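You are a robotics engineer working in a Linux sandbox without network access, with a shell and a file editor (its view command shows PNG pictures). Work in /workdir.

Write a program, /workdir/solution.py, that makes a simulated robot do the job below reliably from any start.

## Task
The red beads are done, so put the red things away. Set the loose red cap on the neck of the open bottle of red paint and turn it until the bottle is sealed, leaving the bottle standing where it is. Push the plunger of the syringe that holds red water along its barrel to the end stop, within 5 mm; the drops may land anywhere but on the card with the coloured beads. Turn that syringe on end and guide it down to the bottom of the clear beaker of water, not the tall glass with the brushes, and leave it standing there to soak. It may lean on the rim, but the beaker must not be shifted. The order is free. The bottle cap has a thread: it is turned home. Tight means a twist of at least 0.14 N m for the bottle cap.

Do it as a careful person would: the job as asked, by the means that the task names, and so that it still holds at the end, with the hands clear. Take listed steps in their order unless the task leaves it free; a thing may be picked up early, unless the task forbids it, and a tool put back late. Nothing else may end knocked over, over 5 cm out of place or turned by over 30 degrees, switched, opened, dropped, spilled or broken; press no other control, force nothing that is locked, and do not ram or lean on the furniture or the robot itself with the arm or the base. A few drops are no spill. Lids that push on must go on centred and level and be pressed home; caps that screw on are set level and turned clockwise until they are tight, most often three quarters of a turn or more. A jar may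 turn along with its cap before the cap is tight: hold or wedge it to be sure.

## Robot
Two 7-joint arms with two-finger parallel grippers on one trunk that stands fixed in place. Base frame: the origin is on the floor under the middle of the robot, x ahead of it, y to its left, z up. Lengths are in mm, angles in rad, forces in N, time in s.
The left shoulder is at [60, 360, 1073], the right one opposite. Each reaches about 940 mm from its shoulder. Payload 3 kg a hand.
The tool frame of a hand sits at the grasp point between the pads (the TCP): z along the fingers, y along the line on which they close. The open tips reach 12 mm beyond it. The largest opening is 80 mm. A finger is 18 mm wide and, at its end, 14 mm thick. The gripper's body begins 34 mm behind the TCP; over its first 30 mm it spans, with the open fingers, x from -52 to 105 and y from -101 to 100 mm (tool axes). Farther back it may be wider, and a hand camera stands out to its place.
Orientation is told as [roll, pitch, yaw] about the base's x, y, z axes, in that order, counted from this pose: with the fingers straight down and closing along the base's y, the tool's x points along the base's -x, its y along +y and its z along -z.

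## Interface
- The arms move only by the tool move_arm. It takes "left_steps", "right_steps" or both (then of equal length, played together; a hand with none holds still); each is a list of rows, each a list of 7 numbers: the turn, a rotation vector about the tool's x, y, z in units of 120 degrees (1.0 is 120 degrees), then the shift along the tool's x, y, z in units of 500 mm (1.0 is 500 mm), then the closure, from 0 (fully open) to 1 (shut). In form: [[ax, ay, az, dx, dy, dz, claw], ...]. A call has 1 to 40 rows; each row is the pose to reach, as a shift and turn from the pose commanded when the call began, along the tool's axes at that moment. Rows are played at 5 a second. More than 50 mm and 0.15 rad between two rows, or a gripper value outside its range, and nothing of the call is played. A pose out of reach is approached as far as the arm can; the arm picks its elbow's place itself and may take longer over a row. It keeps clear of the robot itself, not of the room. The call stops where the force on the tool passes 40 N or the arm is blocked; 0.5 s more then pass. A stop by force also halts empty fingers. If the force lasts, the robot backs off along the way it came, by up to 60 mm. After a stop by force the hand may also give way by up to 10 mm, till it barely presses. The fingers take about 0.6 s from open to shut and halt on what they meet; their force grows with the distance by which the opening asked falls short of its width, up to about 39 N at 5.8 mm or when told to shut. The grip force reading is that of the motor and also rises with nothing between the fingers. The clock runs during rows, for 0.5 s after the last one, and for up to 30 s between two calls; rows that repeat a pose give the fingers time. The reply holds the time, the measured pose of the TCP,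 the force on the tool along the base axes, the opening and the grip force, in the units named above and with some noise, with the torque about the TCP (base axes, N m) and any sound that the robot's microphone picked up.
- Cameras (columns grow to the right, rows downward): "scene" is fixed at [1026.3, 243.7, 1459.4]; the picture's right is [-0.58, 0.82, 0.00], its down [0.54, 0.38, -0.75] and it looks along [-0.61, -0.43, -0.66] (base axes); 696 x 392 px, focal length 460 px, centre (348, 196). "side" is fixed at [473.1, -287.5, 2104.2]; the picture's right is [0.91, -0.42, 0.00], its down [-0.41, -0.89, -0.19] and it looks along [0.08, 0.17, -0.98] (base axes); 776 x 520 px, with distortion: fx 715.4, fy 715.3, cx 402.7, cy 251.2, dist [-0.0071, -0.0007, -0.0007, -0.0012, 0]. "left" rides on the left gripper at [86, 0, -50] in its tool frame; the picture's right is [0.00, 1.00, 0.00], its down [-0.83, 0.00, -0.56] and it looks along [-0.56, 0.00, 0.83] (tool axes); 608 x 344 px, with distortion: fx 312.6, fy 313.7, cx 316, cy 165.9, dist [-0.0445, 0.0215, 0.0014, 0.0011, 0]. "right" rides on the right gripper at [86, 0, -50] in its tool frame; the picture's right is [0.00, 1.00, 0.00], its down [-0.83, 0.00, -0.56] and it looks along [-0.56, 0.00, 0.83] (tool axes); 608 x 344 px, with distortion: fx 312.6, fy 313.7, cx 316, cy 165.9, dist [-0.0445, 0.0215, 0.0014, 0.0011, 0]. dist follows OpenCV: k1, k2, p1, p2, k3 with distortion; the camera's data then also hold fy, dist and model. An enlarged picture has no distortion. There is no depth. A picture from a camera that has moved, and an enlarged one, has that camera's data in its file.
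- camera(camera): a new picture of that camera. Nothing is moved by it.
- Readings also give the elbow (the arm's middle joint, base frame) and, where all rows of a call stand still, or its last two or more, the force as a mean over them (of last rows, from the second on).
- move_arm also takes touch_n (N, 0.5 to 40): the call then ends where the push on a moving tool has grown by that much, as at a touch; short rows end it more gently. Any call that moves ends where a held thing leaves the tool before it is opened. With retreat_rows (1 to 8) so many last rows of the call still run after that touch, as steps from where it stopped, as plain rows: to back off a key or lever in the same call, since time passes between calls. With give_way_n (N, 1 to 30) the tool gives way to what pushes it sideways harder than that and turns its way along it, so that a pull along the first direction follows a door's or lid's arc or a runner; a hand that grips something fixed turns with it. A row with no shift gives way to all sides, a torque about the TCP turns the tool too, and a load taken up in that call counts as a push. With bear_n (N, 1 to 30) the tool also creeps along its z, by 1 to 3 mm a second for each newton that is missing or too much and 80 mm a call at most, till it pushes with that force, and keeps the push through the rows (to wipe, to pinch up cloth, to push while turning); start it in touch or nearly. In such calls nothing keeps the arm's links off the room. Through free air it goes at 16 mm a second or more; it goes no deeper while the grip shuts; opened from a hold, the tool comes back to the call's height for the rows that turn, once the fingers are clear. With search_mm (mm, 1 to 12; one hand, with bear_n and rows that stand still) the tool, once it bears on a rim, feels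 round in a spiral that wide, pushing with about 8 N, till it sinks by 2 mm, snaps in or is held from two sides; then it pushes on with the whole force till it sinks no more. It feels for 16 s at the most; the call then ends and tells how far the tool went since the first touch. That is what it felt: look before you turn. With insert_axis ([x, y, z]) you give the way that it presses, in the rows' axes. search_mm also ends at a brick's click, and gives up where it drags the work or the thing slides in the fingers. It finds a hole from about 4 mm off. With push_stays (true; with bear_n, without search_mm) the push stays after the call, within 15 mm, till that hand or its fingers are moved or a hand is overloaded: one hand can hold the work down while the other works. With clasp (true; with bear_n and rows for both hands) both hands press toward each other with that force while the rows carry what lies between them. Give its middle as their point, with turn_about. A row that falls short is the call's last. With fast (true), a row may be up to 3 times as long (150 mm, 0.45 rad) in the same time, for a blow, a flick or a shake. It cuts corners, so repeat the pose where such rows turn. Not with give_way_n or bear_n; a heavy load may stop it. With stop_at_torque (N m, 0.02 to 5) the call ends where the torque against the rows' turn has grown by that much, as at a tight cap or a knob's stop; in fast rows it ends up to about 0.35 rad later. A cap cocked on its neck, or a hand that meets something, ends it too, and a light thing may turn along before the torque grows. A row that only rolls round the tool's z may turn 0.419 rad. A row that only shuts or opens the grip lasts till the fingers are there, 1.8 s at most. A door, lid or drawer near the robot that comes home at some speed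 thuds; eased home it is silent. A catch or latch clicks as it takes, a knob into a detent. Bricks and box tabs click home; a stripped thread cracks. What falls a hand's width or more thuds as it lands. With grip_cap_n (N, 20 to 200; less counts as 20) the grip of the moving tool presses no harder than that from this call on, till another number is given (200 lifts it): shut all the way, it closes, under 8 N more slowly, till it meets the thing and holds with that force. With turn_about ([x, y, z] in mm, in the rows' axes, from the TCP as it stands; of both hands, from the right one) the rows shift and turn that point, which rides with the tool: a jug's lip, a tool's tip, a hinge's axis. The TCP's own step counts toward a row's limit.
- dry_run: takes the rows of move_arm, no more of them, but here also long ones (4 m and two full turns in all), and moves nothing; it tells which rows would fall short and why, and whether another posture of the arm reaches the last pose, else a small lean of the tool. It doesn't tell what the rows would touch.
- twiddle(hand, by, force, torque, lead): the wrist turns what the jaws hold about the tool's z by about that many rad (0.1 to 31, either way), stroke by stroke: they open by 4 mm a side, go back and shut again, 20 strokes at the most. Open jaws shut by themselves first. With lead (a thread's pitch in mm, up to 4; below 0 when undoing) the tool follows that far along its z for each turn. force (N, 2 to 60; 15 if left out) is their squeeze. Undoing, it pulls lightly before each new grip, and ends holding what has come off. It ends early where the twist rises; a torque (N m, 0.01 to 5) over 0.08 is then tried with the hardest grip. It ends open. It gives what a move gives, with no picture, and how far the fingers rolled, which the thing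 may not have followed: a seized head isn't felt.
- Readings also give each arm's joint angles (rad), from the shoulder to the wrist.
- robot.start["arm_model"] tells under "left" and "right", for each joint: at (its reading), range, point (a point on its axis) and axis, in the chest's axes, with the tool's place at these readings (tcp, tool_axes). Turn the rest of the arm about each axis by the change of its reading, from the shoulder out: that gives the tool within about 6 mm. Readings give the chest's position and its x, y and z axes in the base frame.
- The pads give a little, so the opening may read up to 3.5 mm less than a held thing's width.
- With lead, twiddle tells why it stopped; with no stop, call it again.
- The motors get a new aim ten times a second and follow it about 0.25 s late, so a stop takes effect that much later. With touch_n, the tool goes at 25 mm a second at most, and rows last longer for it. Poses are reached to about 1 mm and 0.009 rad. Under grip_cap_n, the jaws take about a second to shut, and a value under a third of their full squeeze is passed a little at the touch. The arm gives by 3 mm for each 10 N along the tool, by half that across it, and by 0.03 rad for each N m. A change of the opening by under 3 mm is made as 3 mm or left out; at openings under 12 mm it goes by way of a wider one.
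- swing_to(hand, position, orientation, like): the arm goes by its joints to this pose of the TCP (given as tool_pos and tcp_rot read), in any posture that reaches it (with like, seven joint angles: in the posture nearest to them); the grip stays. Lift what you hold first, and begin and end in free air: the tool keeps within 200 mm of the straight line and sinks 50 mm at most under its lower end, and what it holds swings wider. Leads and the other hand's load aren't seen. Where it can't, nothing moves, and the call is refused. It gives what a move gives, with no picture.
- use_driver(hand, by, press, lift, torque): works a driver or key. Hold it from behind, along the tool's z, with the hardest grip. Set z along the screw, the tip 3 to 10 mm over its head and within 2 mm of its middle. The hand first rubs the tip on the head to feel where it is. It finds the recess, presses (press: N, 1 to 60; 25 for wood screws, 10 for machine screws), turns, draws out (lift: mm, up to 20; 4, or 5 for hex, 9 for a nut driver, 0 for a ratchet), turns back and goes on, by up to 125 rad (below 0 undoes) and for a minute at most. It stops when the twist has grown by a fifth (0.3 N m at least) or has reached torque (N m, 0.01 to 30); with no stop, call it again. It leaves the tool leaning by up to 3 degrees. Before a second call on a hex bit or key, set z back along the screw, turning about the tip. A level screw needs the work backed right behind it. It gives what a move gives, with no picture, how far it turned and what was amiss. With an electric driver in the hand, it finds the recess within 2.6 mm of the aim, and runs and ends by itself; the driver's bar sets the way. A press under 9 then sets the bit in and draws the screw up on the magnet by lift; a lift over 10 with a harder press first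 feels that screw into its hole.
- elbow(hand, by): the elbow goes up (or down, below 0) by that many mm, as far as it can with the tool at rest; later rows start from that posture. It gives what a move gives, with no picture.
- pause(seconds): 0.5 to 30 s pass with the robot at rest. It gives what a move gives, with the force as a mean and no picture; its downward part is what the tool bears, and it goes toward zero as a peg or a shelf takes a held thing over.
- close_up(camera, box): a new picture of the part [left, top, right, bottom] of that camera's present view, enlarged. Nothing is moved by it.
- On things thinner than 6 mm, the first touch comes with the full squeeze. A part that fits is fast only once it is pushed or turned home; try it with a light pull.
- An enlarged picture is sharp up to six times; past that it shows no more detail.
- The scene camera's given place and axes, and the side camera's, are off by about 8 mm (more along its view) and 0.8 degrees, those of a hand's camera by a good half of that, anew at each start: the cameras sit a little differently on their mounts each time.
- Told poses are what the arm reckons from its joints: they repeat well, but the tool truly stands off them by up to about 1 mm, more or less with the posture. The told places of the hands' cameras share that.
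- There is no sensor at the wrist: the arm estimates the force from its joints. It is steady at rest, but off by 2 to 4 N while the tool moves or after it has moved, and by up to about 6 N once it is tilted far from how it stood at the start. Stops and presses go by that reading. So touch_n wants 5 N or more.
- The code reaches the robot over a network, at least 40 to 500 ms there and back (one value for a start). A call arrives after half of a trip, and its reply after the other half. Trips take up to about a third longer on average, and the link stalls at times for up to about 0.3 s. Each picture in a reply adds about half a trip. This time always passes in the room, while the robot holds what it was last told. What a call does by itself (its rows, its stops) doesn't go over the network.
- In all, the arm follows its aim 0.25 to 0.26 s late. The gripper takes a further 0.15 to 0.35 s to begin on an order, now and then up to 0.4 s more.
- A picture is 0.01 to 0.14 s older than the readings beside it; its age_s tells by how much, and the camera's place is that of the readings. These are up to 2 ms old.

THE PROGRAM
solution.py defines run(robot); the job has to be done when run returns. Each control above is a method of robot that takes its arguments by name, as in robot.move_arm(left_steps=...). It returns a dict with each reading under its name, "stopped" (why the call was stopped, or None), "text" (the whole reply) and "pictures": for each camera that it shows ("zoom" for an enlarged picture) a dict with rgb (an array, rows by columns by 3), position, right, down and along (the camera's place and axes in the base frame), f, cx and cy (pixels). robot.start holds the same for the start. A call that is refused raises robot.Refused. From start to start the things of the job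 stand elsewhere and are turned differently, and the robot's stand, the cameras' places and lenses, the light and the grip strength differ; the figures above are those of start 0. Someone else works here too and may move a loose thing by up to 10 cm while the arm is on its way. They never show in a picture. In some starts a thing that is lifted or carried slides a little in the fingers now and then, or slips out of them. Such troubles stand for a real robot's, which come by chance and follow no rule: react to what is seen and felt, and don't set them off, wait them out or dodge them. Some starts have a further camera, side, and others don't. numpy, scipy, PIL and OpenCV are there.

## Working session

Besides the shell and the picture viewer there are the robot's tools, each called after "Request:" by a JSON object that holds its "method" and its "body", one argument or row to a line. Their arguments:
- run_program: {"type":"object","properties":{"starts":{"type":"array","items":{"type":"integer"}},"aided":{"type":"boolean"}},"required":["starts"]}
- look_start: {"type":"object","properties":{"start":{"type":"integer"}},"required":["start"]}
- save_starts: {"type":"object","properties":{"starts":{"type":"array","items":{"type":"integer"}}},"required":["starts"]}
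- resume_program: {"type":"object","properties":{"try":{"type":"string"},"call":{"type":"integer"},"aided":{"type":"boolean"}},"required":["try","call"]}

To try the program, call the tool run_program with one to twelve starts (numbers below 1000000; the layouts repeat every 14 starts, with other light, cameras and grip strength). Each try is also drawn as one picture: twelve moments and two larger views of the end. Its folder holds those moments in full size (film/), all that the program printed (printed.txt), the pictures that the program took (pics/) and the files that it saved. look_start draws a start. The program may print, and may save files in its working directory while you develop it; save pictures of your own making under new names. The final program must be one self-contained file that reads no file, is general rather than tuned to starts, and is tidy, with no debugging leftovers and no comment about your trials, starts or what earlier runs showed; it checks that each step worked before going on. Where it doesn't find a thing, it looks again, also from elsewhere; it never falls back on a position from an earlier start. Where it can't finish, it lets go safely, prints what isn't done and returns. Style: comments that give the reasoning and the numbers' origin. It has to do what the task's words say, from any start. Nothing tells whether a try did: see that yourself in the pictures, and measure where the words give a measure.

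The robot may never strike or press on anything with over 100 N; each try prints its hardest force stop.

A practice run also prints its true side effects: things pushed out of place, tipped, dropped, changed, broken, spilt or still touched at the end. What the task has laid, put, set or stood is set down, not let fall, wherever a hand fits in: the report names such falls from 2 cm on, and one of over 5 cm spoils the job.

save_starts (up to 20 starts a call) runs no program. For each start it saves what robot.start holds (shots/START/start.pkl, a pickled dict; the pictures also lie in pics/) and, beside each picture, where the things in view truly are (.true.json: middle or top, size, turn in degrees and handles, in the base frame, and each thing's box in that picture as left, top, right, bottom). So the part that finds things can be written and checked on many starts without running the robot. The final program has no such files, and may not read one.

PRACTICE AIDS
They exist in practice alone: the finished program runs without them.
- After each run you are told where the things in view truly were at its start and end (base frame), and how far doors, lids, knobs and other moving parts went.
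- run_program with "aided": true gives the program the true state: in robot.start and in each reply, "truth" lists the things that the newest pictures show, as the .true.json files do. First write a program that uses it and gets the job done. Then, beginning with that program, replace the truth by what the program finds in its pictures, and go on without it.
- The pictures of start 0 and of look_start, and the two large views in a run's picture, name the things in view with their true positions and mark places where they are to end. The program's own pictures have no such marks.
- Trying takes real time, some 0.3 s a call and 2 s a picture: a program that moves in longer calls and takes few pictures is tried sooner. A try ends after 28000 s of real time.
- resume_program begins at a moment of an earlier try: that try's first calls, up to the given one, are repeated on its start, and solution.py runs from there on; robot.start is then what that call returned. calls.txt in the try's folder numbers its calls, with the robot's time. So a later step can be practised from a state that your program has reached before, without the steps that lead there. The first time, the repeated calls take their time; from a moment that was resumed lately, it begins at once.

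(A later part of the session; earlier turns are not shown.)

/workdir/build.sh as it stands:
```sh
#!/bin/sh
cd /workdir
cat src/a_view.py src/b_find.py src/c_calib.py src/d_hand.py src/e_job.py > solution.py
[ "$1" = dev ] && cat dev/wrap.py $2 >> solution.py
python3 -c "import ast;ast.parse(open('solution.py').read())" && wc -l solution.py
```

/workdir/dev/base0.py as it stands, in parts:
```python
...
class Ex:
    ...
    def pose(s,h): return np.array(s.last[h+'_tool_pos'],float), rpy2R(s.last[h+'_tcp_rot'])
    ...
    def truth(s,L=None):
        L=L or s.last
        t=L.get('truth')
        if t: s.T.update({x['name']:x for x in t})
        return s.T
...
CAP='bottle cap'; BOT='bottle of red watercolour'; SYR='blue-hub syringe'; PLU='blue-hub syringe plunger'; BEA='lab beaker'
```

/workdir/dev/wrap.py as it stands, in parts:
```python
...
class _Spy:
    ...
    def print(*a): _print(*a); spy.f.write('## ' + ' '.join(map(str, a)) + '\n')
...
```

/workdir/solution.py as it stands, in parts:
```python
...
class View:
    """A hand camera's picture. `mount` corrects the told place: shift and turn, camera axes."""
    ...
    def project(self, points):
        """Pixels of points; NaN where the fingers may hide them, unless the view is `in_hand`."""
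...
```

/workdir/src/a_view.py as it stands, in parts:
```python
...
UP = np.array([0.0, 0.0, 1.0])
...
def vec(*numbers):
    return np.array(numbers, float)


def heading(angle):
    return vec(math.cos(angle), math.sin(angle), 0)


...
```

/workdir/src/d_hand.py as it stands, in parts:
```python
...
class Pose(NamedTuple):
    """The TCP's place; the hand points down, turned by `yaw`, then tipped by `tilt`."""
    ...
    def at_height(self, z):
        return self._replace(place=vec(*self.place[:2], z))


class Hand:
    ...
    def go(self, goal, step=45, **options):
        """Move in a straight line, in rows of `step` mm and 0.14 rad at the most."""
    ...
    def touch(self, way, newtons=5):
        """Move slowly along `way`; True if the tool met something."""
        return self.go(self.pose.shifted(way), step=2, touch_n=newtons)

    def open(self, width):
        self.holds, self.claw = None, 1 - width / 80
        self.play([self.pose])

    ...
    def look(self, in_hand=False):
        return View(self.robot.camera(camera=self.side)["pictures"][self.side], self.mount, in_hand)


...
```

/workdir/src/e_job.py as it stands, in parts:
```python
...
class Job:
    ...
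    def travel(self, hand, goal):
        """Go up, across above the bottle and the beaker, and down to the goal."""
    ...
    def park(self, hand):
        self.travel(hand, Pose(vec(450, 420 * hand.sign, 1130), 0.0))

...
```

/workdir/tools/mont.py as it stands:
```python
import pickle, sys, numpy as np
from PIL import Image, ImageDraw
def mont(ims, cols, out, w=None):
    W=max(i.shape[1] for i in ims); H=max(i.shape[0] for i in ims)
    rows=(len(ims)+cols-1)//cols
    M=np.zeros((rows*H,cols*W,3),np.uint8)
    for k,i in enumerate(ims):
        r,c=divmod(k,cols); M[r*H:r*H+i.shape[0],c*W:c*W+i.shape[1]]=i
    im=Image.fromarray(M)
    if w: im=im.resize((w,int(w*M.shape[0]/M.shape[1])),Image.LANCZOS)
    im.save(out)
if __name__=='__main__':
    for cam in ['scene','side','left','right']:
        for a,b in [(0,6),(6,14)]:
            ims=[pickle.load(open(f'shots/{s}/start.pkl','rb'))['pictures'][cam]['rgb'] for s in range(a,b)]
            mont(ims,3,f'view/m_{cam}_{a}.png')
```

View /workdir/view/caps.png

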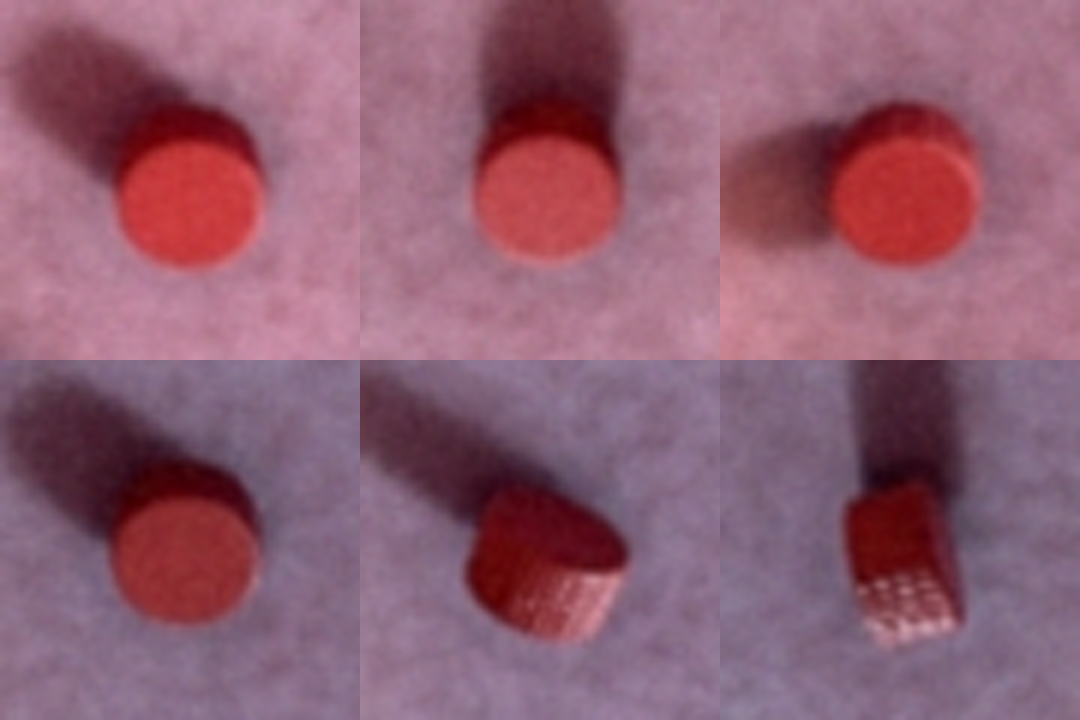

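```bash
cd /workdir && cat runs/006_start1/printed.txt | cut -c1-200 | tail -50; echo; tools/lg runs/012_start10 | grep -v "look cam" | grep -E "tighten" | cut -c1-170 | sed -E 's/attempt>tighten>//' | sed -n '24,50p;85,125p'
```

```text
t=1.9 left pos=[479.3, 299.9, 1100.1] rot=[0.0, 0.0, 0.0] F=[1.3, -1.4, 0.2] T=[-0.1, 0.32, -0.07] w=79.9 gf=0.0 q=[0.206, -0.4, -0.059, 2.41, -0.024, 1.131, 0.162] 
t=6.0 right pos=[620.3, -250.3, 968.3] rot=[-0.004, -0.002, 2.049] F=[0.0, -0.2, 0.3] T=[-0.07, 0.03, 0.0] w=47.9 gf=0.2 q=[0.119, 0.188, 0.075, 2.108, -0.016, 0.843, -1.845] 
t=7.8 right pos=[619.4, -250.2, 797.5] rot=[0.003, 0.002, 2.049] F=[-0.4, -0.4, 0.1] T=[0.02, 0.04, 0.16] w=47.9 gf=0.1 q=[0.126, 0.525, 0.065, 2.129, -0.072, 0.492, -1.803] 
t=9.4 right pos=[619.7, -250.1, 776.2] rot=[0.002, 0.002, 2.047] F=[0.4, -1.0, 0.3] T=[0.15, 0.13, 0.04] w=47.9 gf=0.0 q=[0.127, 0.576, 0.061, 2.115, -0.08, 0.454, -1.798] 
t=11.3 right pos=[620.0, -250.5, 776.2] rot=[0.002, 0.002, 2.047] F=[0.6, -0.5, -0.3] T=[0.04, 0.15, 0.04] w=26.5 gf=44.3 q=[0.126, 0.578, 0.061, 2.114, -0.08, 0.454, -1.798] 
t=13.1 right pos=[619.5, -250.4, 948.8] rot=[0.002, 0.002, 2.047] F=[0.9, -0.8, 0.0] T=[0.03, 0.05, -0.04] w=26.5 gf=43.9 q=[0.084, 0.22, 0.113, 2.121, -0.037, 0.805, -1.829] 
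t=15.9 right pos=[556.1, -127.7, 929.7] rot=[0.0, -0.002, -3.081] F=[1.1, -1.6, 0.9] T=[0.11, 0.04, 0.03] w=26.5 gf=43.3 q=[0.113, 0.204, 0.326, 2.215, -0.096, 0.737, -2.697] 
t=17.2 right pos=[555.2, -128.5, 895.3] rot=[-0.005, 0.005, -3.082] F=[0.6, -0.6, -0.1] T=[0.15, 0.2, 0.05] w=26.5 gf=43.9 q=[0.171, 0.265, 0.264, 2.236, -0.108, 0.646, -2.69] 
t=18.4 right pos=[556.2, -127.7, 895.3] rot=[0.0, -0.002, -3.082] F=[-0.8, -0.9, -0.2] T=[0.12, -0.04, 0.02] w=26.5 gf=43.8 q=[0.173, 0.271, 0.264, 2.225, -0.113, 0.66, -2.684] 
      TRUE bottle cap {'centre': [556.0, -128.0, 887.0], 'yaw': -24.0, 'tilt': 0, 'foot_top_z': [879.0, 895.0]}
      TRUE bottle of red watercolour {'centre': [556.0, -128.0, 815.0], 'yaw': -175.0, 'tilt': 0, 'foot_top_z': [760.0, 870.0]}
t=22.0 right pos=[556.4, -128.2, 876.8] rot=[0.0, -0.002, -3.082] F=[0.4, -0.9, 0.6] T=[0.14, 0.07, 0.19] w=26.5 gf=44.7 q=[0.176, 0.311, 0.257, 2.227, -0.133, 0.621, -2.672] stopped in row 11 (right 
      TRUE bottle cap {'centre': [556.0, -128.0, 869.0], 'yaw': -24.0, 'tilt': 0, 'foot_top_z': [860.0, 877.0]}
      TRUE bottle of red watercolour {'centre': [556.0, -128.0, 815.0], 'yaw': -175.0, 'tilt': 0, 'foot_top_z': [760.0, 870.0]}
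t=23.8 right pos=[556.4, -128.1, 876.8] rot=[0.0, 0.0, -3.082] F=[-1.3, -0.9, 10.5] T=[0.07, 0.13, 0.17] w=26.5 gf=44.1 q=[0.176, 0.311, 0.255, 2.227, -0.134, 0.618, -2.67] 
      TRUE bottle cap {'centre': [556.0, -128.0, 869.0], 'yaw': -24.0, 'tilt': 0, 'foot_top_z': [860.0, 877.0]}
      TRUE bottle of red watercolour {'centre': [556.0, -128.0, 815.0], 'yaw': -175.0, 'tilt': 0, 'foot_top_z': [760.0, 870.0]}
t=28.3 right pos=[557.4, -127.7, 874.8] rot=[0.002, 0.0, -0.002] F=[-0.3, -1.9, 8.1] T=[0.01, 0.07, 0.06] w=26.5 gf=43.8 q=[0.632, 0.311, -0.192, 2.227, 0.103, 0.611, 0.367] 
      TRUE bottle cap {'centre': [557.0, -128.0, 867.0], 'yaw': 153.0, 'tilt': 0, 'foot_top_z': [859.0, 875.0]}
      TRUE bottle of red watercolour {'centre': [557.0, -128.0, 815.0], 'yaw': 177.0, 'tilt': 0, 'foot_top_z': [760.0, 870.0]}
      TRUE bottle cap {'centre': [557.0, -128.0, 867.0], 'yaw': 153.0, 'tilt': 0, 'foot_top_z': [858.0, 875.0]}
      TRUE bottle of red watercolour {'centre': [557.0, -128.0, 815.0], 'yaw': 177.0, 'tilt': 0, 'foot_top_z': [760.0, 870.0]}
t=30.8 right pos=[554.5, -127.9, 1056.1] rot=[0.0, 0.002, -0.003] F=[-0.4, 1.2, -0.4] T=[-0.16, 0.01, 0.01] w=26.5 gf=44.3 q=[0.635, 0.012, -0.197, 2.093, 0.003, 1.038, 0.44] 
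   !! short by 4.2 
      TRUE bottle cap {'centre': [555.0, -128.0, 1048.0], 'yaw': 153.0, 'tilt': 0, 'foot_top_z': [1039.0, 1056.0]}
      TRUE bottle of red watercolour {'centre': [555.0, -128.0, 996.0], 'yaw': 176.0, 'tilt': 0, 'foot_top_z': [941.0, 1051.0]}
t=36.2 left pos=[480.0, 2.0, 970.7] rot=[-2.283, -1.571, 1.238] F=[0.3, -0.5, -0.6] T=[-0.16, 0.11, -0.25] w=79.9 gf=0.1 q=[-0.037, 0.166, 0.583, 2.583, 2.588, 1.164, -3.004] 
t=37.9 left pos=[535.0, -93.0, 971.0] rot=[-2.257, -1.569, 1.21] F=[-0.3, 1.1, -1.2] T=[-0.09, 0.16, -0.56] w=79.9 gf=0.0 q=[0.094, 0.417, 0.581, 2.232, 2.653, 0.979, -3.094] 
t=39.5 left pos=[555.2, -128.3, 970.4] rot=[-2.302, -1.569, 1.255] F=[-0.1, 0.0, -0.5] T=[0.05, 0.11, -0.48] w=79.9 gf=0.1 q=[0.155, 0.51, 0.567, 2.087, 2.667, 0.911, -3.119] 
t=41.6 left pos=[554.9, -128.1, 971.0] rot=[2.435, -1.571, 2.801] F=[0.1, 0.2, -0.8] T=[-0.08, 0.06, -0.38] w=39.4 gf=43.5 q=[0.157, 0.506, 0.567, 2.087, 2.667, 0.909, -3.119] 
      TRUE bottle cap {'centre': [555.0, -128.0, 1047.0], 'yaw': 153.0, 'tilt': 0, 'foot_top_z': [1039.0, 1055.0]}
      TRUE bottle of red watercolour {'centre': [555.0, -128.0, 996.0], 'yaw': 176.0, 'tilt': 0, 'foot_top_z': [941.0, 1051.0]}
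t=43.9 left pos=[554.9, -128.2, 971.0] rot=[2.419, -1.571, 2.819] F=[-0.1, 0.1, -0.8] T=[-0.09, 0.06, -0.36] w=39.4 gf=43.8 q=[0.157, 0.508, 0.567, 2.087, 2.667, 0.909, -3.119] 

102 tighten>stroke>press r [839.0,-150.2,869.4] [-0.009,-0.018,0.764] F[0.5,-1.1,33.5] Tz0.03 w26.6 cap(838,-151,867,-59,0)
104 tighten>stroke>press r [839.2,-150.3,869.3] [-0.003,-0.016,0.56] F[-2.4,-0.7,33.3] Tz-0.1 w26.6 cap(838,-151,866,-70,0)
106 tighten>stroke>press r [839.1,-150.5,869.1] [-0.004,-0.018,0.363] F[3.2,0.9,31.0] Tz-0.09 w26.6 cap(838,-151,866,-82,0)
108 tighten>stroke>press r [838.6,-150.6,869.0] [0.0,-0.023,0.162] F[3.7,-1.4,31.7] Tz-0.1 w26.6 cap(838,-151,866,-93,0)
110 tighten>stroke>release_cap>press r [838.9,-150.6,869.0] [0.0,-0.021,0.162] F[3.0,-0.6,29.4] Tz-0.11 w26.6 
111 tighten>stroke>release_cap>press r [838.9,-150.6,869.0] [0.0,-0.019,0.162] F[3.2,-0.7,25.4] Tz-0.11 w26.6 
112 tighten>stroke>release_cap>press r [838.7,-150.6,869.0] [0.0,-0.019,0.162] F[4.3,-0.3,20.2] Tz-0.11 w26.6 
113 tighten>stroke>release_cap>press r [838.8,-150.7,869.0] [0.002,-0.019,0.162] F[2.7,1.5,17.0] Tz-0.1 w26.6 
114 tighten>stroke>release_cap>press r [838.9,-150.6,869.0] [0.0,-0.016,0.162] F[3.1,0.1,12.4] Tz-0.07 w26.6 
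115 tighten>stroke>release_cap>press r [838.9,-150.6,869.0] [0.0,-0.014,0.162] F[2.6,0.0,8.7] Tz-0.07 w26.6 
116 tighten>stroke>release_cap>press r [838.6,-150.7,869.0] [0.0,-0.014,0.162] F[2.6,0.2,4.6] Tz-0.05 w26.6 
117 tighten>stroke>release_cap>press r [838.1,-150.8,869.0] [0.0,-0.012,0.164] F[3.2,0.4,3.8] Tz-0.03 w26.6 bot(837,-151,815,1,0) cap(837,-151,866,-93,0)
118 tighten>stroke>release_cap>open r [838.2,-150.8,869.0] [0.0,-0.014,0.164] F[1.8,-0.4,-0.2] Tz-0.06 w45.6 
119 tighten>regrip>settle r [837.3,-152.0,871.9] [0.002,0.012,0.164] F[0.5,1.1,-1.2] Tz-0.05 w45.6 
120 tighten>regrip>settle r [837.6,-151.1,873.1] [0.002,0.01,0.164] F[1.4,0.7,-0.2] Tz-0.07 w45.6 
121 tighten>regrip>settle r [837.9,-151.0,874.1] [-0.005,0.005,0.162] F[1.7,-0.5,-0.2] Tz-0.06 w45.6 
122 tighten>regrip>settle r [838.4,-150.9,873.9] [0.0,0.0,2.933] F[0.3,0.3,0.5] Tz0.03 w45.6 
123 tighten>regrip>settle r [838.8,-150.8,875.0] [0.002,0.002,-2.52] F[0.6,-0.1,-1.0] Tz-0.07 w45.6 
124 tighten>regrip>settle r [837.6,-150.5,873.6] [0.0,0.0,-2.526] F[0.6,-0.8,0.4] Tz-0.06 w45.6 
125 tighten>regrip>settle r [837.9,-150.6,874.7] [0.0,0.002,-2.526] F[-0.1,0.6,-0.2] Tz-0.1 w45.6 
126 tighten>regrip>grasp>shut r [838.6,-150.7,874.2] [0.002,0.002,-2.524] F[-0.4,-0.4,-0.5] Tz-0.09 w26.6 bot(838,-151,815,1,0) cap(838,-151,866,-93,0)
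128 tighten>stroke>press r [838.6,-150.5,874.0] [0.002,0.002,-2.524] F[-0.7,0.3,1.8] Tz-0.09 w26.6 
129 tighten>stroke>press r [838.6,-150.5,874.0] [0.004,0.004,-2.525] F[-0.8,0.9,6.5] Tz-0.06 w26.6 
130 tighten>stroke>press r [838.5,-150.7,874.0] [0.002,0.005,-2.525] F[-0.5,1.7,10.4] Tz-0.04 w26.6 
131 tighten>stroke>press r [838.6,-150.5,874.0] [0.003,0.007,-2.526] F[0.0,0.2,15.0] Tz-0.06 w26.6 
132 tighten>stroke>press r [838.7,-150.5,874.0] [0.003,0.009,-2.526] F[-3.4,-0.2,19.3] Tz-0.04 w26.6 
133 tighten>stroke>press r [838.9,-150.2,874.0] [0.004,0.012,-2.526] F[-3.6,-0.1,23.8] Tz-0.08 w26.6 
179 attempt>tighten r [836.7,-150.8,874.2] [0.002,-0.002,2.566] F[1.0,0.3,-0.6] Tz-0.08 w45.6 
180 attempt>tighten r [836.9,-151.2,874.1] [0.002,0.0,2.36] F[-0.4,-0.4,0.0] Tz-0.19 w45.6 
181 attempt>tighten r [836.9,-151.8,873.9] [0.002,0.0,2.161] F[0.8,0.4,0.1] Tz-0.05 w45.6 
182 attempt>tighten r [836.8,-151.1,874.1] [0.002,-0.002,1.96] F[0.6,0.4,0.2] Tz0.0 w45.6 
183 attempt>tighten r [836.8,-151.1,874.2] [0.002,-0.001,1.765] F[0.5,-0.9,-0.3] Tz0.01 w45.6 
184 attempt>tighten r [837.0,-151.7,874.0] [0.002,-0.002,1.558] F[0.9,0.3,-1.1] Tz-0.03 w45.6 
185 attempt>tighten r [836.8,-151.6,874.4] [-0.004,0.0,1.361] F[1.4,-1.2,0.1] Tz0.01 w45.6 
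186 attempt>tighten r [836.5,-151.2,874.1] [-0.002,-0.002,1.161] F[1.6,-1.0,-0.5] Tz-0.07 w45.6 
187 attempt>tighten r [836.6,-151.4,874.1] [-0.002,0.0,0.965] F[0.7,-0.6,0.6] Tz-0.02 w45.6 
188 attempt>tighten r [836.9,-151.8,874.0] [-0.002,-0.002,0.766] F[1.3,-1.0,0.5] Tz-0.04 w45.6 
189 attempt>tighten r [836.8,-151.1,874.4] [-0.002,-0.002,0.56] F[-0.4,0.6,0.9] Tz-0.05 w45.6 
190 attempt>tighten r [836.8,-151.0,873.9] [-0.002,-0.002,0.361] F[1.0,0.0,0.5] Tz-0.06 w45.6 
191 attempt>tighten r [837.0,-151.5,874.1] [-0.002,-0.003,0.16] F[-0.3,-0.4,0.7] Tz-0.16 w45.6 
192 attempt>tighten r [835.8,-151.0,873.9] [-0.002,-0.002,-0.042] F[1.2,-0.2,0.7] Tz-0.01 w45.6 
193 attempt>tighten r [836.6,-151.4,874.1] [0.0,-0.003,-0.237] F[0.2,-0.4,0.2] Tz-0.05 w45.6 
194 attempt>tighten r [836.6,-151.1,874.5] [0.0,-0.003,-0.44] F[1.2,-0.4,-0.1] Tz0.02 w45.6 
195 attempt>tighten r [836.8,-151.4,874.5] [0.0,-0.004,-0.635] F[0.4,0.2,0.7] Tz0.04 w45.6 
196 attempt>tighten r [836.9,-151.4,874.6] [0.0,-0.004,-0.841] F[0.8,-0.9,0.1] Tz0.04 w45.6 
197 attempt>tighten r [836.7,-151.3,874.7] [0.001,-0.003,-1.037] F[0.9,0.0,-1.1] Tz-0.08 w45.6 
198 attempt>tighten r [836.7,-151.6,874.6] [0.0,-0.005,-1.242] F[0.1,-0.4,0.2] Tz0.03 w45.6 
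199 attempt>tighten r [836.8,-151.8,874.2] [0.0,-0.003,-1.438] F[0.8,-0.3,-0.1] Tz-0.13 w45.6 
200 settle r [836.7,-150.5,874.1] [-0.002,-0.002,1.3] F[1.9,-1.1,0.2] Tz-0.02 w45.6 
201 settle r [837.0,-151.5,874.5] [0.002,0.0,-2.515] F[0.6,-0.6,-0.9] Tz-0.04 w45.6 
202 settle r [836.6,-151.4,873.8] [0.002,-0.002,-2.519] F[0.3,0.3,-1.7] Tz-0.02 w45.6 
203 grasp>shut r [836.9,-150.5,873.5] [0.0,-0.004,-2.519] F[0.2,-0.5,0.0] Tz-0.02 w26.9 bot(834,-154,816,-6,2) cap(833,-153,867,-159,2)
204 press r [837.1,-150.6,872.8] [0.0,-0.002,-2.519] F[0.8,-0.5,3.2] Tz-0.01 w26.9 bot(835,-154,815,-6,2) cap(834,-153,866,-159,2)
205 press r [837.4,-150.8,872.8] [0.0,-0.002,-2.52] F[0.4,-0.6,7.1] Tz-0.01 w26.9 bot(835,-154,815,-6,1) cap(834,-153,866,-159,1)
206 press r [838.1,-151.0,872.7] [0.0,0.0,-2.52] F[-0.4,-1.6,11.4] Tz0.01 w26.9 bot(835,-155,815,-6,1) cap(835,-154,866,-159,1)
207 press r [838.2,-151.8,872.1] [0.002,0.004,-2.52] F[1.0,-2.1,15.3] Tz0.0 w26.9 
208 press r [839.1,-151.7,872.0] [0.005,0.007,-2.52] F[-0.8,-2.1,20.3] Tz-0.02 w26.9 bot(836,-155,815,-6,1) cap(836,-155,866,-159,1)
209 press r [839.3,-152.1,871.9] [0.005,0.007,-2.52] F[-1.9,-2.0,22.3] Tz-0.02 w26.9 bot(836,-155,815,-6,0) cap(836,-155,866,-159,0)
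210 press r [839.4,-152.4,871.1] [0.007,0.009,-2.52] F[-2.0,-4.3,25.6] Tz-0.02 w27.1 
211 press r [839.3,-152.6,871.0] [0.005,0.012,-2.52] F[-2.9,-3.0,27.9] Tz-0.01 w26.9 
212 press r [839.2,-152.6,871.0] [0.007,0.012,-2.52] F[-3.2,-2.5,28.9] Tz-0.01 w26.9 
213 press r [839.2,-152.6,871.0] [0.007,0.012,-2.52] F[-3.3,-2.4,30.1] Tz-0.01 w26.9 
214 press r [839.2,-151.6,870.8] [0.005,0.018,-2.719] F[1.8,-0.1,32.6] Tz0.05 w26.9 bot(835,-153,815,-17,0) cap(835,-153,866,-170,0)
215 press r [839.5,-152.1,870.8] [0.003,0.016,-2.916] F[1.2,-1.6,31.1] Tz0.05 w26.9 bot(836,-153,815,-29,0) cap(836,-153,866,178,0)
216 press r [839.7,-152.1,870.7] [-0.001,0.014,-3.115] F[-0.7,-0.6,33.9] Tz0.12 w26.9 bot(836,-152,815,-40,0) cap(836,-152,866,167,0)
217 press r [839.6,-153.0,870.9] [-0.003,0.014,2.96] F[0.9,-2.9,31.1] Tz-0.01 w26.9 bot(836,-152,815,-51,0) cap(836,-152,866,155,0)
218 press r [839.3,-152.6,870.9] [-0.009,0.016,2.764] F[3.9,-1.0,32.2] Tz0.1 w26.9 bot(836,-151,815,-62,0) cap(836,-151,866,144,0)
219 press r [839.4,-153.0,870.9] [-0.011,0.012,2.571] F[-0.3,-2.5,33.5] Tz0.1 w26.9 bot(836,-151,815,-73,0) cap(836,-151,866,133,0)
```

```bash
cd /workdir && cat runs/007_start1/printed.txt | cut -c1-220 | tail -48; cat dev/e3.py; sed -n 1,60p dev/base0.py
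```

```text
5.7 yaw=-5.6 TL=-0.01 TR=0.05 FL=[0.1, 0.2, -0.8] cap=147.0 bot=176.0 rel=180.0 z=51.0 
11.5 yaw=-11.4 TL=-0.12 TR=0.09 FL=[-0.4, 0.0, -0.8] cap=141.0 bot=176.0 rel=186.0 z=51.0 
17.2 yaw=-17.1 TL=-0.10 TR=-0.05 FL=[-0.6, 0.0, 0.2] cap=136.0 bot=176.0 rel=191.0 z=51.0 
22.9 yaw=-22.8 TL=0.02 TR=0.05 FL=[-0.1, 0.2, 0.3] cap=130.0 bot=176.0 rel=197.0 z=51.0 
28.6 yaw=-28.6 TL=0.01 TR=0.05 FL=[-0.1, 0.3, 0.4] cap=124.0 bot=176.0 rel=203.0 z=51.0 
34.4 yaw=-34.0 TL=-0.09 TR=0.05 FL=[0.8, 0.6, 0.4] cap=119.0 bot=176.0 rel=208.0 z=51.0 
40.1 yaw=-39.8 TL=-0.16 TR=-0.06 FL=[-0.3, -0.1, 0.2] cap=113.0 bot=176.0 rel=214.0 z=51.0 
45.8 yaw=-45.6 TL=-0.01 TR=0.06 FL=[-0.3, -0.1, 0.3] cap=107.0 bot=176.0 rel=220.0 z=51.0 
51.6 yaw=-51.4 TL=-0.17 TR=0.02 FL=[0.6, 0.1, 0.0] cap=101.0 bot=176.0 rel=226.0 z=51.0 
57.3 yaw=-57.0 TL=-0.07 TR=0.03 FL=[0.3, 0.3, 1.0] cap=96.0 bot=176.0 rel=231.0 z=51.0 
58.7 yaw=-58.6 TL=-0.03 TR=0.04 FL=[0.6, 0.7, 1.2] cap=94.0 bot=176.0 rel=233.0 z=51.0 
60.2 yaw=-60.1 TL=0.15 TR=-0.05 FL=[-0.4, -0.2, 1.1] cap=93.0 bot=176.0 rel=234.0 z=51.0 
61.6 yaw=-61.4 TL=0.12 TR=0.03 FL=[-0.6, -0.4, 1.5] cap=91.0 bot=176.0 rel=236.0 z=51.0 
63.0 yaw=-62.9 TL=0.03 TR=0.05 FL=[0.2, -0.2, 1.4] cap=90.0 bot=176.0 rel=237.0 z=51.0 
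64.5 yaw=-64.1 TL=0.01 TR=0.13 FL=[0.5, 0.0, 1.8] cap=89.0 bot=176.0 rel=238.0 z=51.0 
65.9 yaw=-65.8 TL=0.00 TR=0.15 FL=[0.0, -0.9, 1.3] cap=87.0 bot=176.0 rel=240.0 z=51.0 
67.3 yaw=-67.0 TL=0.08 TR=0.13 FL=[0.4, -0.3, 1.5] cap=86.0 bot=176.0 rel=241.0 z=51.0 
68.8 yaw=-68.4 TL=0.13 TR=0.12 FL=[0.1, -0.4, 1.3] cap=84.0 bot=176.0 rel=243.0 z=51.0 
70.2 yaw=-70.0 TL=-0.08 TR=0.18 FL=[0.3, -0.2, 1.2] cap=83.0 bot=176.0 rel=244.0 z=51.0 
71.6 yaw=-71.4 TL=-0.15 TR=0.09 FL=[-0.7, -0.1, 0.9] cap=81.0 bot=176.0 rel=246.0 z=51.0 
73.1 yaw=-72.8 TL=-0.09 TR=0.19 FL=[-0.9, -0.4, 1.0] cap=80.0 bot=176.0 rel=247.0 z=51.0 
74.5 yaw=-74.1 TL=-0.05 TR=0.22 FL=[-0.6, -0.1, 0.9] cap=79.0 bot=176.0 rel=248.0 z=51.0 
75.9 yaw=-75.7 TL=-0.01 TR=0.21 FL=[-0.5, 0.1, 1.4] cap=77.0 bot=176.0 rel=250.0 z=51.0 
77.3 yaw=-77.0 TL=-0.08 TR=0.21 FL=[-0.3, 0.3, 1.3] cap=76.0 bot=176.0 rel=251.0 z=51.0 
78.8 yaw=-78.3 TL=-0.12 TR=0.21 FL=[-0.1, -0.2, 1.1] cap=75.0 bot=176.0 rel=252.0 z=51.0 
80.2 yaw=-79.5 TL=-0.14 TR=0.2 FL=[-0.6, -0.1, 0.9] cap=73.0 bot=176.0 rel=254.0 z=51.0 
81.6 yaw=-81.2 TL=-0.02 TR=0.15 FL=[-0.6, -0.1, 0.5] cap=72.0 bot=176.0 rel=255.0 z=51.0 
83.1 yaw=-82.4 TL=-0.12 TR=0.17 FL=[-0.5, -0.6, 0.6] cap=70.0 bot=176.0 rel=257.0 z=51.0 
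84.5 yaw=-84.2 TL=-0.14 TR=0.23 FL=[-0.2, -0.1, 0.3] cap=69.0 bot=176.0 rel=258.0 z=51.0 
85.9 yaw=-85.3 TL=-0.32 TR=0.22 FL=[-0.6, -0.6, 0.5] cap=68.0 bot=176.0 rel=259.0 z=51.0 
87.4 yaw=-86.9 TL=-0.37 TR=0.2 FL=[0.0, -0.2, -0.1] cap=66.0 bot=176.0 rel=261.0 z=51.0 
88.8 yaw=-88.0 TL=-0.33 TR=0.21 FL=[-0.2, -0.3, 0.1] cap=65.0 bot=176.0 rel=262.0 z=51.0 
90.2 yaw=-89.6 TL=-0.39 TR=0.2 FL=[-0.5, -0.4, 0.1] cap=63.0 bot=176.0 rel=264.0 z=51.0 
91.7 yaw=-90.9 TL=-0.42 TR=0.23 FL=[-0.1, 0.0, 0.2] cap=62.0 bot=176.0 rel=265.0 z=51.0 
93.1 yaw=-92.4 TL=-0.27 TR=0.27 FL=[-0.3, -0.2, 0.0] cap=61.0 bot=176.0 rel=266.0 z=51.0 
94.5 yaw=-93.9 TL=-0.22 TR=0.26 FL=[-0.1, 0.1, 0.5] cap=59.0 bot=176.0 rel=268.0 z=51.0 
96.0 yaw=-95.1 TL=-0.26 TR=0.26 FL=[-0.5, -0.9, -0.8] cap=58.0 bot=176.0 rel=269.0 z=51.0 
97.4 yaw=-96.3 TL=-0.42 TR=0.39 FL=[0.3, -1.0, 0.4] cap=57.0 bot=176.0 rel=270.0 z=51.0 
98.8 yaw=-97.7 TL=-0.50 TR=0.51 FL=[0.2, -1.0, 0.6] cap=55.0 bot=174.0 rel=270.0 z=51.0 
100.3 yaw=-99.0 TL=-0.53 TR=0.52 FL=[0.6, -0.5, 0.7] cap=54.0 bot=173.0 rel=270.0 z=51.0 
101.7 yaw=-100.8 TL=-0.47 TR=0.51 FL=[0.8, -1.1, 0.6] cap=52.0 bot=171.0 rel=270.0 z=51.0 
103.1 yaw=-102.3 TL=-0.36 TR=0.38 FL=[0.3, -0.7, 0.5] cap=51.0 bot=170.0 rel=270.0 z=51.0 
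104.6 yaw=-103.9 TL=-0.40 TR=0.33 FL=[0.6, -1.2, 0.6] cap=49.0 bot=168.0 rel=270.0 z=51.0 
106.0 yaw=-105.3 TL=-0.33 TR=0.37 FL=[0.1, -0.1, 1.0] cap=48.0 bot=167.0 rel=270.0 z=51.0 
107.4 yaw=-106.2 TL=-0.45 TR=0.5 FL=[0.3, -0.4, 0.3] cap=47.0 bot=166.0 rel=270.0 z=51.0 
108.9 yaw=-107.5 TL=-0.69 TR=0.64 FL=[-0.2, 0.3, 1.3] cap=46.0 bot=165.0 rel=270.0 z=51.0 
110.3 yaw=-108.7 TL=-0.74 TR=0.71 FL=[0.6, -0.2, 0.5] cap=45.0 bot=165.0 rel=271.0 z=51.0 
def run(robot):
    e=Ex(robot); h='right'; e.claw={'left':0,'right':1}
    def rep(tag):
        T=e.truth(); L=e.last
        print(f"{tag:8s} t={L['time']} p={L['right_tool_pos']} r={L['right_tcp_rot']} F={L['right_force']} T={L['right_wrist_torque']} bot={T[BOT]['centre'][:2]},{T[BOT]['yaw']},tilt{T[BOT]['tilt']},{T[BOT]['foot_top_z'][1]} rel={(151-T[CAP]['yaw']+T[BOT]['yaw'])%360}",e.extra()[:60])
    def mv(d,a=0,n=1,hold=0,**kw):
        R=e.pose(h)[1]; d=R.T@np.array(d,float)
        rows=[[0,0,a*k/n/2.0944,*(d*k/n/500),e.claw[h]] for k in range(1,n+1)]
        e.last=robot.move_arm(right_steps=rows+[rows[-1]]*hold,**kw)
    e.grip(h,0.5); c=A(*e.truth()[CAP]['centre'])
    e.go(h,[c[0],c[1],875.5],down(2.5),ang=0.14); e.go(h,[c[0],c[1],875.5],down(2.5)); rep('open')
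    F0=A(*e.last['right_force'])
    e.grip(h,1); rep('grip'); p0=e.pose(h)[0]
    for k in range(8):
        F=A(*e.last['right_force'])-F0
        dz=-min(3,0.3*(32-F[2]))
        mv([0.1*F[0],0.1*F[1],dz]); rep('press')
    for k in range(14):
        F=A(*e.last['right_force'])-F0
        mv([0.1*F[0],0.1*F[1],-0.3*(32-F[2])],0.15,n=2); rep('turn')
    mv([0,0,9]); rep('ease'); e.grip(h,0.5); rep('open')
import numpy as np, pickle, os, math
from scipy.spatial.transform import Rotation as Rot
R0=np.diag([-1.,1,-1])
def rpy2R(r): return Rot.from_euler('xyz',r).as_matrix()@R0
def R2rpy(R): return Rot.from_matrix(R@R0).as_euler('xyz')
def rv(v): return Rot.from_rotvec(v).as_matrix()
def down(yaw): return rv([0,0,yaw])@R0
A=lambda *x: np.array(x,float)
class Ex:
    def __init__(s,robot):
        s.r=robot; s.last=robot.start; s.n=0; s.T={}
        s.claw={h:1-s.last[h+'_grip_width']/80 for h in('left','right')}
        s.claw={h:(1 if s.last[h+'_grip_force']>5 else min(1,max(0,v))) for h,v in s.claw.items()}
        s.truth()
    def pose(s,h): return np.array(s.last[h+'_tool_pos'],float), rpy2R(s.last[h+'_tcp_rot'])
    def rows(s,h,p,R,claw,step=45,ang=0.14,n=None):
        p0,Ra=s.pose(h)
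        d=Ra.T@(np.array(p,float)-p0); w=Rot.from_matrix(Ra.T@R).as_rotvec()
        if n is None: n=max(1,math.ceil(np.linalg.norm(d)/step),math.ceil(np.linalg.norm(w)/ang))
        return [list(w*k/n/(2*np.pi/3))+list(d*k/n/500)+[claw] for k in range(1,n+1)]
    def raw(s,h,rows,**kw):
        s.last=s.r.move_arm(**{h+'_steps':rows},**kw); s.show(h); return s.last
    def go(s,h,p=None,R=None,claw=None,step=45,ang=0.14,hold=1,**kw):
        if p is None: p=s.pose(h)[0]
        if R is None: R=s.pose(h)[1]
        if claw is None: claw=s.claw[h]
        s.claw[h]=claw
        rows=s.rows(h,p,R,claw,step,ang); rows+= [rows[-1]]*hold
        s.raw(h,rows[:40],**kw)
        err=np.linalg.norm(s.pose(h)[0]-p)
        if err>2.5: print('   !! short by',round(err,1), s.extra())
        return s.last
    def extra(s):
        return ' | '.join(l for l in s.last['text'].split('\n') if not l.startswith(('left_','right_','chest','time','left joints','right joints')))
    def grip(s,h,claw,n=1,**kw):
        s.claw[h]=claw
        return s.raw(h,[[0]*6+[claw]]*n,**kw)
    def roll(s,h,a,step=0.3,dz=0,**kw):
        n=max(1,math.ceil(abs(a)/step))
        return s.raw(h,[[0,0,a*k/n/(2*np.pi/3),0,0,dz*k/n/500,s.claw[h]] for k in range(1,n+1)],**kw)
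    def show(s,h):
        L=s.last
        print(f"t={L['time']} {h} pos={L[h+'_tool_pos']} rot={L[h+'_tcp_rot']} F={L[h+'_force']} T={L[h+'_wrist_torque']} w={L[h+'_grip_width']} gf={L[h+'_grip_force']} q={L[h+'_joint angles']} {s.extra()}")
    def truth(s,L=None):
        L=L or s.last
        t=L.get('truth')
        if t: s.T.update({x['name']:x for x in t})
        return s.T
    def tell(s,*names,cam=None):
        if cam: s.truth(s.r.camera(camera=cam))
        else: s.truth()
        for n in names:
            t=s.T.get(n); print('      TRUE',n,t and {k:v for k,v in t.items() if k in('centre','yaw','tilt','now','foot_top_z','handles','axis')})
    def zoom(s,cam,p,half):
        L=s.r.camera(camera=cam); s.truth(L); pic=L['pictures'][cam]
        d=np.array(p,float)-pic['position']; z=d@pic['along']
        u=pic['cx']+pic['f']*(d@pic['right'])/z; v=pic['cy']+pic['f']*(d@pic['down'])/z
        H,W=pic['rgb'].shape[:2]
        hw=half*pic['f']/z; hh=hw*H/W
        u=min(max(u,hw),W-hw); v=min(max(v,hh),H-hh)
```

```bash
cd /workdir && tail -4 runs/006_start1/calls.txt | cut -c1-200; head -3 runs/007_start1/calls.txt | cut -c1-200; sed -n 60,80p dev/base0.py
cat > dev/e7.py <<'EOF'
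def run(robot):
    e=Ex(robot); e.claw={'left':1,'right':1}
    out=[]
    def step(a):
        e.last=robot.move_arm(right_steps=[[0,0,a/2.0944,0,0,a*3/6.283/500,1]]); T=e.truth(); L=e.last
        rel=(151-T[CAP]['yaw']+T[BOT]['yaw'])%360
        out.append((np.sign(a),rel,L['right_wrist_torque'][2],L['left_wrist_torque'][2]))
        return rel
    rel=step(0.1)
    for c in range(9):
        for k in range(60):
            rel=step(0.1 if rel<225 else 0.045)
            if rel>=267: break
        for k in range(60):
            rel=step(-0.1 if rel<228 else -0.045)
            if rel<=205: break
    e.last=robot.move_arm(right_steps=[[0]*6+[0.4]])
    free=[]
    for c in range(3):
        for a in [0.045]*15+[-0.045]*15:
            L=robot.move_arm(right_steps=[[0,0,a/2.0944,0,0,0,0.4]]); free.append((np.sign(a),L['right_wrist_torque'][2],L['left_wrist_torque'][2]))
    np.savez('curve.npz',out=np.array(out),free=np.array(free))
EOF
cat dev/base0.py dev/e7.py > solution.py; grep -n "CAP\b\|BOT\b" solution.py | head -3
```

```text
20 39.5 s move_arm
21 41.6 s move_arm
22 42.0 s camera
23 43.9 s pause
1 1.9 s move_arm
2 6.0 s move_arm
3 7.8 s move_arm
        u=min(max(u,hw),W-hw); v=min(max(v,hh),H-hh)
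        return s.r.close_up(camera=cam,box=[max(0,u-hw),max(0,v-hh),min(W,u+hw),min(H,v+hh)])
CAP='bottle cap'; BOT='bottle of red watercolour'; SYR='blue-hub syringe'; PLU='blue-hub syringe plunger'; BEA='lab beaker'
62:CAP='bottle cap'; BOT='bottle of red watercolour'; SYR='blue-hub syringe'; PLU='blue-hub syringe plunger'; BEA='lab beaker'
68:        rel=(151-T[CAP]['yaw']+T[BOT]['yaw'])%360
```

Request:
{"method": "resume_program", "body": {
  "try": "runs/006_start1",
  "call": 23,
  "aided": true
}}

```text
start 1: the program ran to its end; ended at 522 s after 461 calls; force stops 0; side effects: red bottle was pushed out of place; red bottle is still touched; picture: runs/013_start1/film.png
truly, at the start (base frame, mm): bottle of red watercolour middle [556.0, -128.0, 815.0], turned -175.0 degrees; blue-hub syringe plunger middle [700.0, -94.0, 767.0], slid to 30.6 (shut 0.0, open 53.0); blue-hub syringe middle [700.0, -156.0, 765.0], turned 0.0 degrees; lab beaker middle [615.0, 105.0, 807.0], turned 70.0 degrees; bottle cap middle [620.0, -250.0, 768.0], turned -90.0 degrees; green-hub syringe plunger middle [817.0, -376.0, 766.0], slid to -0.0 (shut 0.0, open 53.0); green-hub syringe middle [819.0, -344.0, 765.0], turned 176.0 degrees
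truly, at the end (base frame, mm): bottle of red watercolour middle [555.0, -128.0, 995.0], turned 175.0 degrees; blue-hub syringe plunger middle [700.0, -94.0, 767.0], slid to 30.6 (shut 0.0, open 53.0); blue-hub syringe middle [700.0, -156.0, 765.0], turned 0.0 degrees; lab beaker middle [615.0, 105.0, 807.0], turned 70.0 degrees; bottle cap middle [555.0, -128.0, 1047.0], turned 122.0 degrees; needle guard middle [853.0, -310.0, 765.0], turned -177.0 degrees; green-hub syringe middle [819.0, -344.0, 765.0], turned 176.0 degrees; green-hub syringe plunger middle [817.0, -376.0, 766.0], slid to -0.0 (shut 0.0, open 53.0); yellow-hub syringe middle [855.0, -349.0, 765.0], turned -177.0 degrees
truly, parts that move: blue-hub syringe plunger slides from 0 (shut) to 53 (open) mm: 30.6 at the start, 30.6 to 30.6 on the way, 30.6 at the end; green-hub syringe plunger slides from 0 (shut) to 53 (open) mm: -0 at the start, -0 to -0 on the way, -0 at the end
```

```bash
cd /workdir && python3 - <<'EOF'
import numpy as np
d=np.load('runs/013_start1/curve.npz'); o=d['out']; f=d['free']
for s in (1,-1):
    print('dir',s,'free R',f[f[:,0]==s,1].mean().round(3),f[f[:,0]==s,1].std().round(3),'L',f[f[:,0]==s,2].mean().round(3),f[f[:,0]==s,2].std().round(3))
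edges=[200,215,228,235,240,245,250,255,260,265,271]
for a,b in zip(edges,edges[1:]):
    r=[]
    for s in (1,-1):
        m=(o[:,0]==s)&(o[:,1]>=a)&(o[:,1]<b)
        r.append((m.sum(),o[m,1].mean().round(1),o[m,2].mean().round(3),o[m,2].std().round(3),o[m,3].mean().round(3)))
    print(a,b,*[' '.join(map(str,x)) + '  |' for x in r],' half diff R',((r[0][2]-r[1][2])/2).round(3),'L',((r[0][4]-r[1][4])/2).round(3))
EOF
```

```text
dir 1 free R 0.026 0.058 L -0.268 0.04
dir -1 free R 0.006 0.064 L -0.284 0.046
200 215 14 210.1 0.003 0.046 -0.396  | 21 207.6 -0.004 0.053 -0.358  |  half diff R 0.004 L -0.019
215 228 24 221.9 0.039 0.045 -0.385  | 24 221.7 -0.016 0.049 -0.348  |  half diff R 0.028 L -0.019
228 235 23 231.0 0.063 0.053 -0.384  | 22 230.9 -0.003 0.049 -0.341  |  half diff R 0.033 L -0.021
235 240 16 236.6 0.091 0.044 -0.379  | 17 236.8 0.019 0.053 -0.335  |  half diff R 0.036 L -0.022
240 245 18 241.4 0.073 0.059 -0.382  | 18 241.9 -0.023 0.034 -0.314  |  half diff R 0.048 L -0.034
245 250 18 246.3 0.091 0.035 -0.427  | 17 246.9 -0.072 0.047 -0.229  |  half diff R 0.081 L -0.099
250 255 18 251.6 0.156 0.057 -0.493  | 18 252.4 -0.107 0.043 -0.207  |  half diff R 0.132 L -0.143
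255 260 18 256.6 0.183 0.046 -0.548  | 15 257.2 -0.152 0.05 -0.184  |  half diff R 0.167 L -0.182
260 265 18 261.7 0.249 0.07 -0.598  | 15 261.8 -0.215 0.036 -0.147  |  half diff R 0.232 L -0.225
265 271 17 266.6 0.312 0.067 -0.669  | 15 266.1 -0.208 0.044 -0.109  |  half diff R 0.26 L -0.28
```

```bash
cd /workdir && cat > dev/x_side.py <<'EOF'

def _run(robot):
    job = Job(robot); hand = job.hands[1]; job.table = 759.5
    hand.claw = 1 - 46 / 80
    c = vec(575, -252, 759.5)
    for yaw in (0.2, 1.2, 2.2, 3.2, -0.8, -1.6):
        job.travel(hand, Pose(c + 140 * UP, yaw)); hand.look()
        hand.go(Pose(c + 60 * UP, yaw)); hand.look()
    # true clearance of the leaning hand
    hand.open(30)
    for lean in (0, 0.3, 0.45, 0.6, 0.75, -0.5, -0.7, -0.85, -1.0, -1.15):
        p = Pose(vec(640, -60, 860), 0.5, -lean * heading(0.5 + math.pi / 2))
        job.travel(hand, p)
        hand.go(p.at_height(759.5 + 22 + max(0, 75 * (abs(lean) - 0.35) * (lean > 0) + 35 * (abs(lean) - 0.6) * (lean < 0))), step=15)
        t = hand.touch(-60 * UP, 6)
        print(lean, t, round(hand.pose.place[2] - 759.5, 1), round(max(12 * math.cos(lean) + 9 * abs(math.sin(lean)), (106 if lean > 0 else 53) * abs(math.sin(lean)) - 34 * math.cos(lean)), 1))
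    job.park(hand)
EOF
./build.sh dev dev/x_side.py
```

```text
1046 solution.py
```

Request:
{"method": "resume_program", "body": {
  "try": "runs/012_start26",
  "call": 38,
  "aided": true
}}

```text
start 26: the program crashed; ended at 103 s after 41 calls; force stops 1, the hardest at 50 N; side effects: none; picture: runs/014_start26/film.png
truly, at the start (base frame, mm): bottle of red watercolour middle [660.0, -435.0, 815.0], turned -143.0 degrees; blue-hub syringe plunger middle [650.0, -94.0, 767.0], slid to 30.6 (shut 0.0, open 53.0); blue-hub syringe middle [650.0, -156.0, 765.0], turned 0.0 degrees; lab beaker middle [556.0, 6.0, 807.0], turned -141.0 degrees; bottle cap middle [570.0, -250.0, 768.0], turned -90.0 degrees
truly, at the end (base frame, mm): bottle of red watercolour middle [660.0, -435.0, 815.0], turned -143.0 degrees; blue-hub syringe plunger middle [650.0, -94.0, 767.0], slid to 30.6 (shut 0.0, open 53.0); blue-hub syringe middle [650.0, -156.0, 765.0], turned 0.0 degrees; lab beaker middle [557.0, 6.0, 807.0], turned -144.0 degrees; bottle cap middle [575.0, -252.0, 774.0], turned -101.0 degrees; scalloped card middle [892.0, -15.0, 761.0], turned -115.0 degrees; needle guard middle [803.0, -310.0, 765.0], turned -177.0 degrees; green-hub syringe middle [769.0, -344.0, 765.0], turned 176.0 degrees; green-hub syringe plunger middle [767.0, -376.0, 766.0], slid to -0.0 (shut 0.0, open 53.0); stacked paper cup middle [927.0, 149.0, 787.0], turned -140.0 degrees; stacked paper cup middle [924.0, 154.0, 787.0], turned -155.0 degrees; stacked paper cup middle [930.0, 145.0, 786.0], turned 66.0 degrees; stacked paper cup middle [921.0, 158.0, 788.0], turned 19.0 degrees; stacked paper cup middle [933.0, 140.0, 785.0], turned 34.0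 degrees; stacked paper cup middle [918.0, 163.0, 789.0], turned 40.0 degrees; innermost cup of the lying stack middle [915.0, 167.0, 790.0], turned -148.0 degrees
truly, parts that move: blue-hub syringe plunger slides from 0 (shut) to 53 (open) mm: 30.6 at the start, 30.6 to 30.6 on the way, 30.6 at the end; green-hub syringe plunger slides from 0 (shut) to 53 (open) mm: -0 at the start, -0 to -0 on the way, -0 at the end; yellow-hub syringe plunger slides from 0 (shut) to 53 (open) mm: 25.5 at the start, 25.5 to 25.5 on the way, 25.5 at the end
Traceback (most recent call last):
  File "solution.py", line 1027, in run
    try: _run(spy)
         ~~~~^^^^^
  File "solution.py", line 1043, in _run
    hand.go(p.at_height(759.5 + 22 + max(0, 75 * (abs(lean) - 0.35) * (lean > 0) + 35 * (abs(lean) - 0.6) * (lean < 0))), step=15)
    ~~~~~~~^^^^^^^^^^^^^^^^^^^^^^^^^^^^^^^^^^^^^^^^^^^^^^^^^^^^^^^^^^^^^^^^^^^^^^^^^^^^^^^^^^^^^^^^^^^^^^^^^^^^^^^^^^^^^^^^^^^^^^^
  File "solution.py", line 484, in go
    return any(self.play(poses[k:k + leg], **options) for k in range(0, count, leg))
  File "solution.py", line 484, in <genexpr>
    return any(self.play(poses[k:k + leg], **options) for k in range(0, count, leg))
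               ~~~~~~~~~^^^^^^^^^^^^^^^^^^^^^^^^^^^^^
  File "solution.py", line 473, in play
    raise Blocked(reply["stopped"])
<run_path>.Blocked: stopped in row 6 (right hand): the force on the tool passed its limit at 50 N (the readings are from after the stop); the commanded pose is now the measured one
```

```bash
cd /workdir && cat > dev/t_side_view.py <<'EOF'
import pickle, sys, numpy as np
sys.path.insert(0,'/workdir'); sys.path.insert(0,'/workdir/tools')
from solution import *
from mont import mont
mount=[s for s in pickle.load(open('runs/012_start26/shots.pkl','rb')) if s['h']=='right'][-1]['mount']
ims=[]
S=pickle.load(open('runs/014_start26/shots.pkl','rb'))
for s in S[0::2]+S[1::2]:
    v=View(s['pic'],mount); u=v.project(vec(575,-252,774)).astype(int); h=int(28*313/np.linalg.norm(v.position-vec(575,-252,774)))
    ims.append(cv2.resize(s['pic']['rgb'][u[1]-h:u[1]+h,u[0]-h:u[0]+h],(220,220),interpolation=cv2.INTER_CUBIC))
mont(ims,6,'view/side.png')
EOF
python3 dev/t_side_view.py; tools/lg runs/014_start26 | tail -3 | cut -c1-250
sed -i 's/for yaw in (0.2, 1.2, 2.2, 3.2, -0.8, -1.6):/for yaw in ():/; s/vec(640, -60, 860), 0.5, -lean \* heading(0.5 + math.pi/vec(690, -300, 860), 0.0, -lean * heading(math.pi/' dev/x_side.py; ./build.sh dev dev/x_side.py
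```

```text
39 _run>travel r [640.8,-60.1,920.3] [-0.002,0.002,0.494] F[-0.6,0.0,0.5] Tz0.02 w29.6 
40 _run>travel r [640.3,-60.0,860.5] [0.002,-0.005,0.499] F[1.3,1.2,1.9] Tz0.23 w29.6 
41 _run r [645.9,-54.5,812.2] [0.098,-0.007,0.499] F[0.4,2.1,0.1] Tz0.1 w29.6 stopped in row 6 (right hand): the force on the tool passed its limit at 50 N (the readings are from after the stop); the commanded pose is now the measured one stops so fa
1046 solution.py
```

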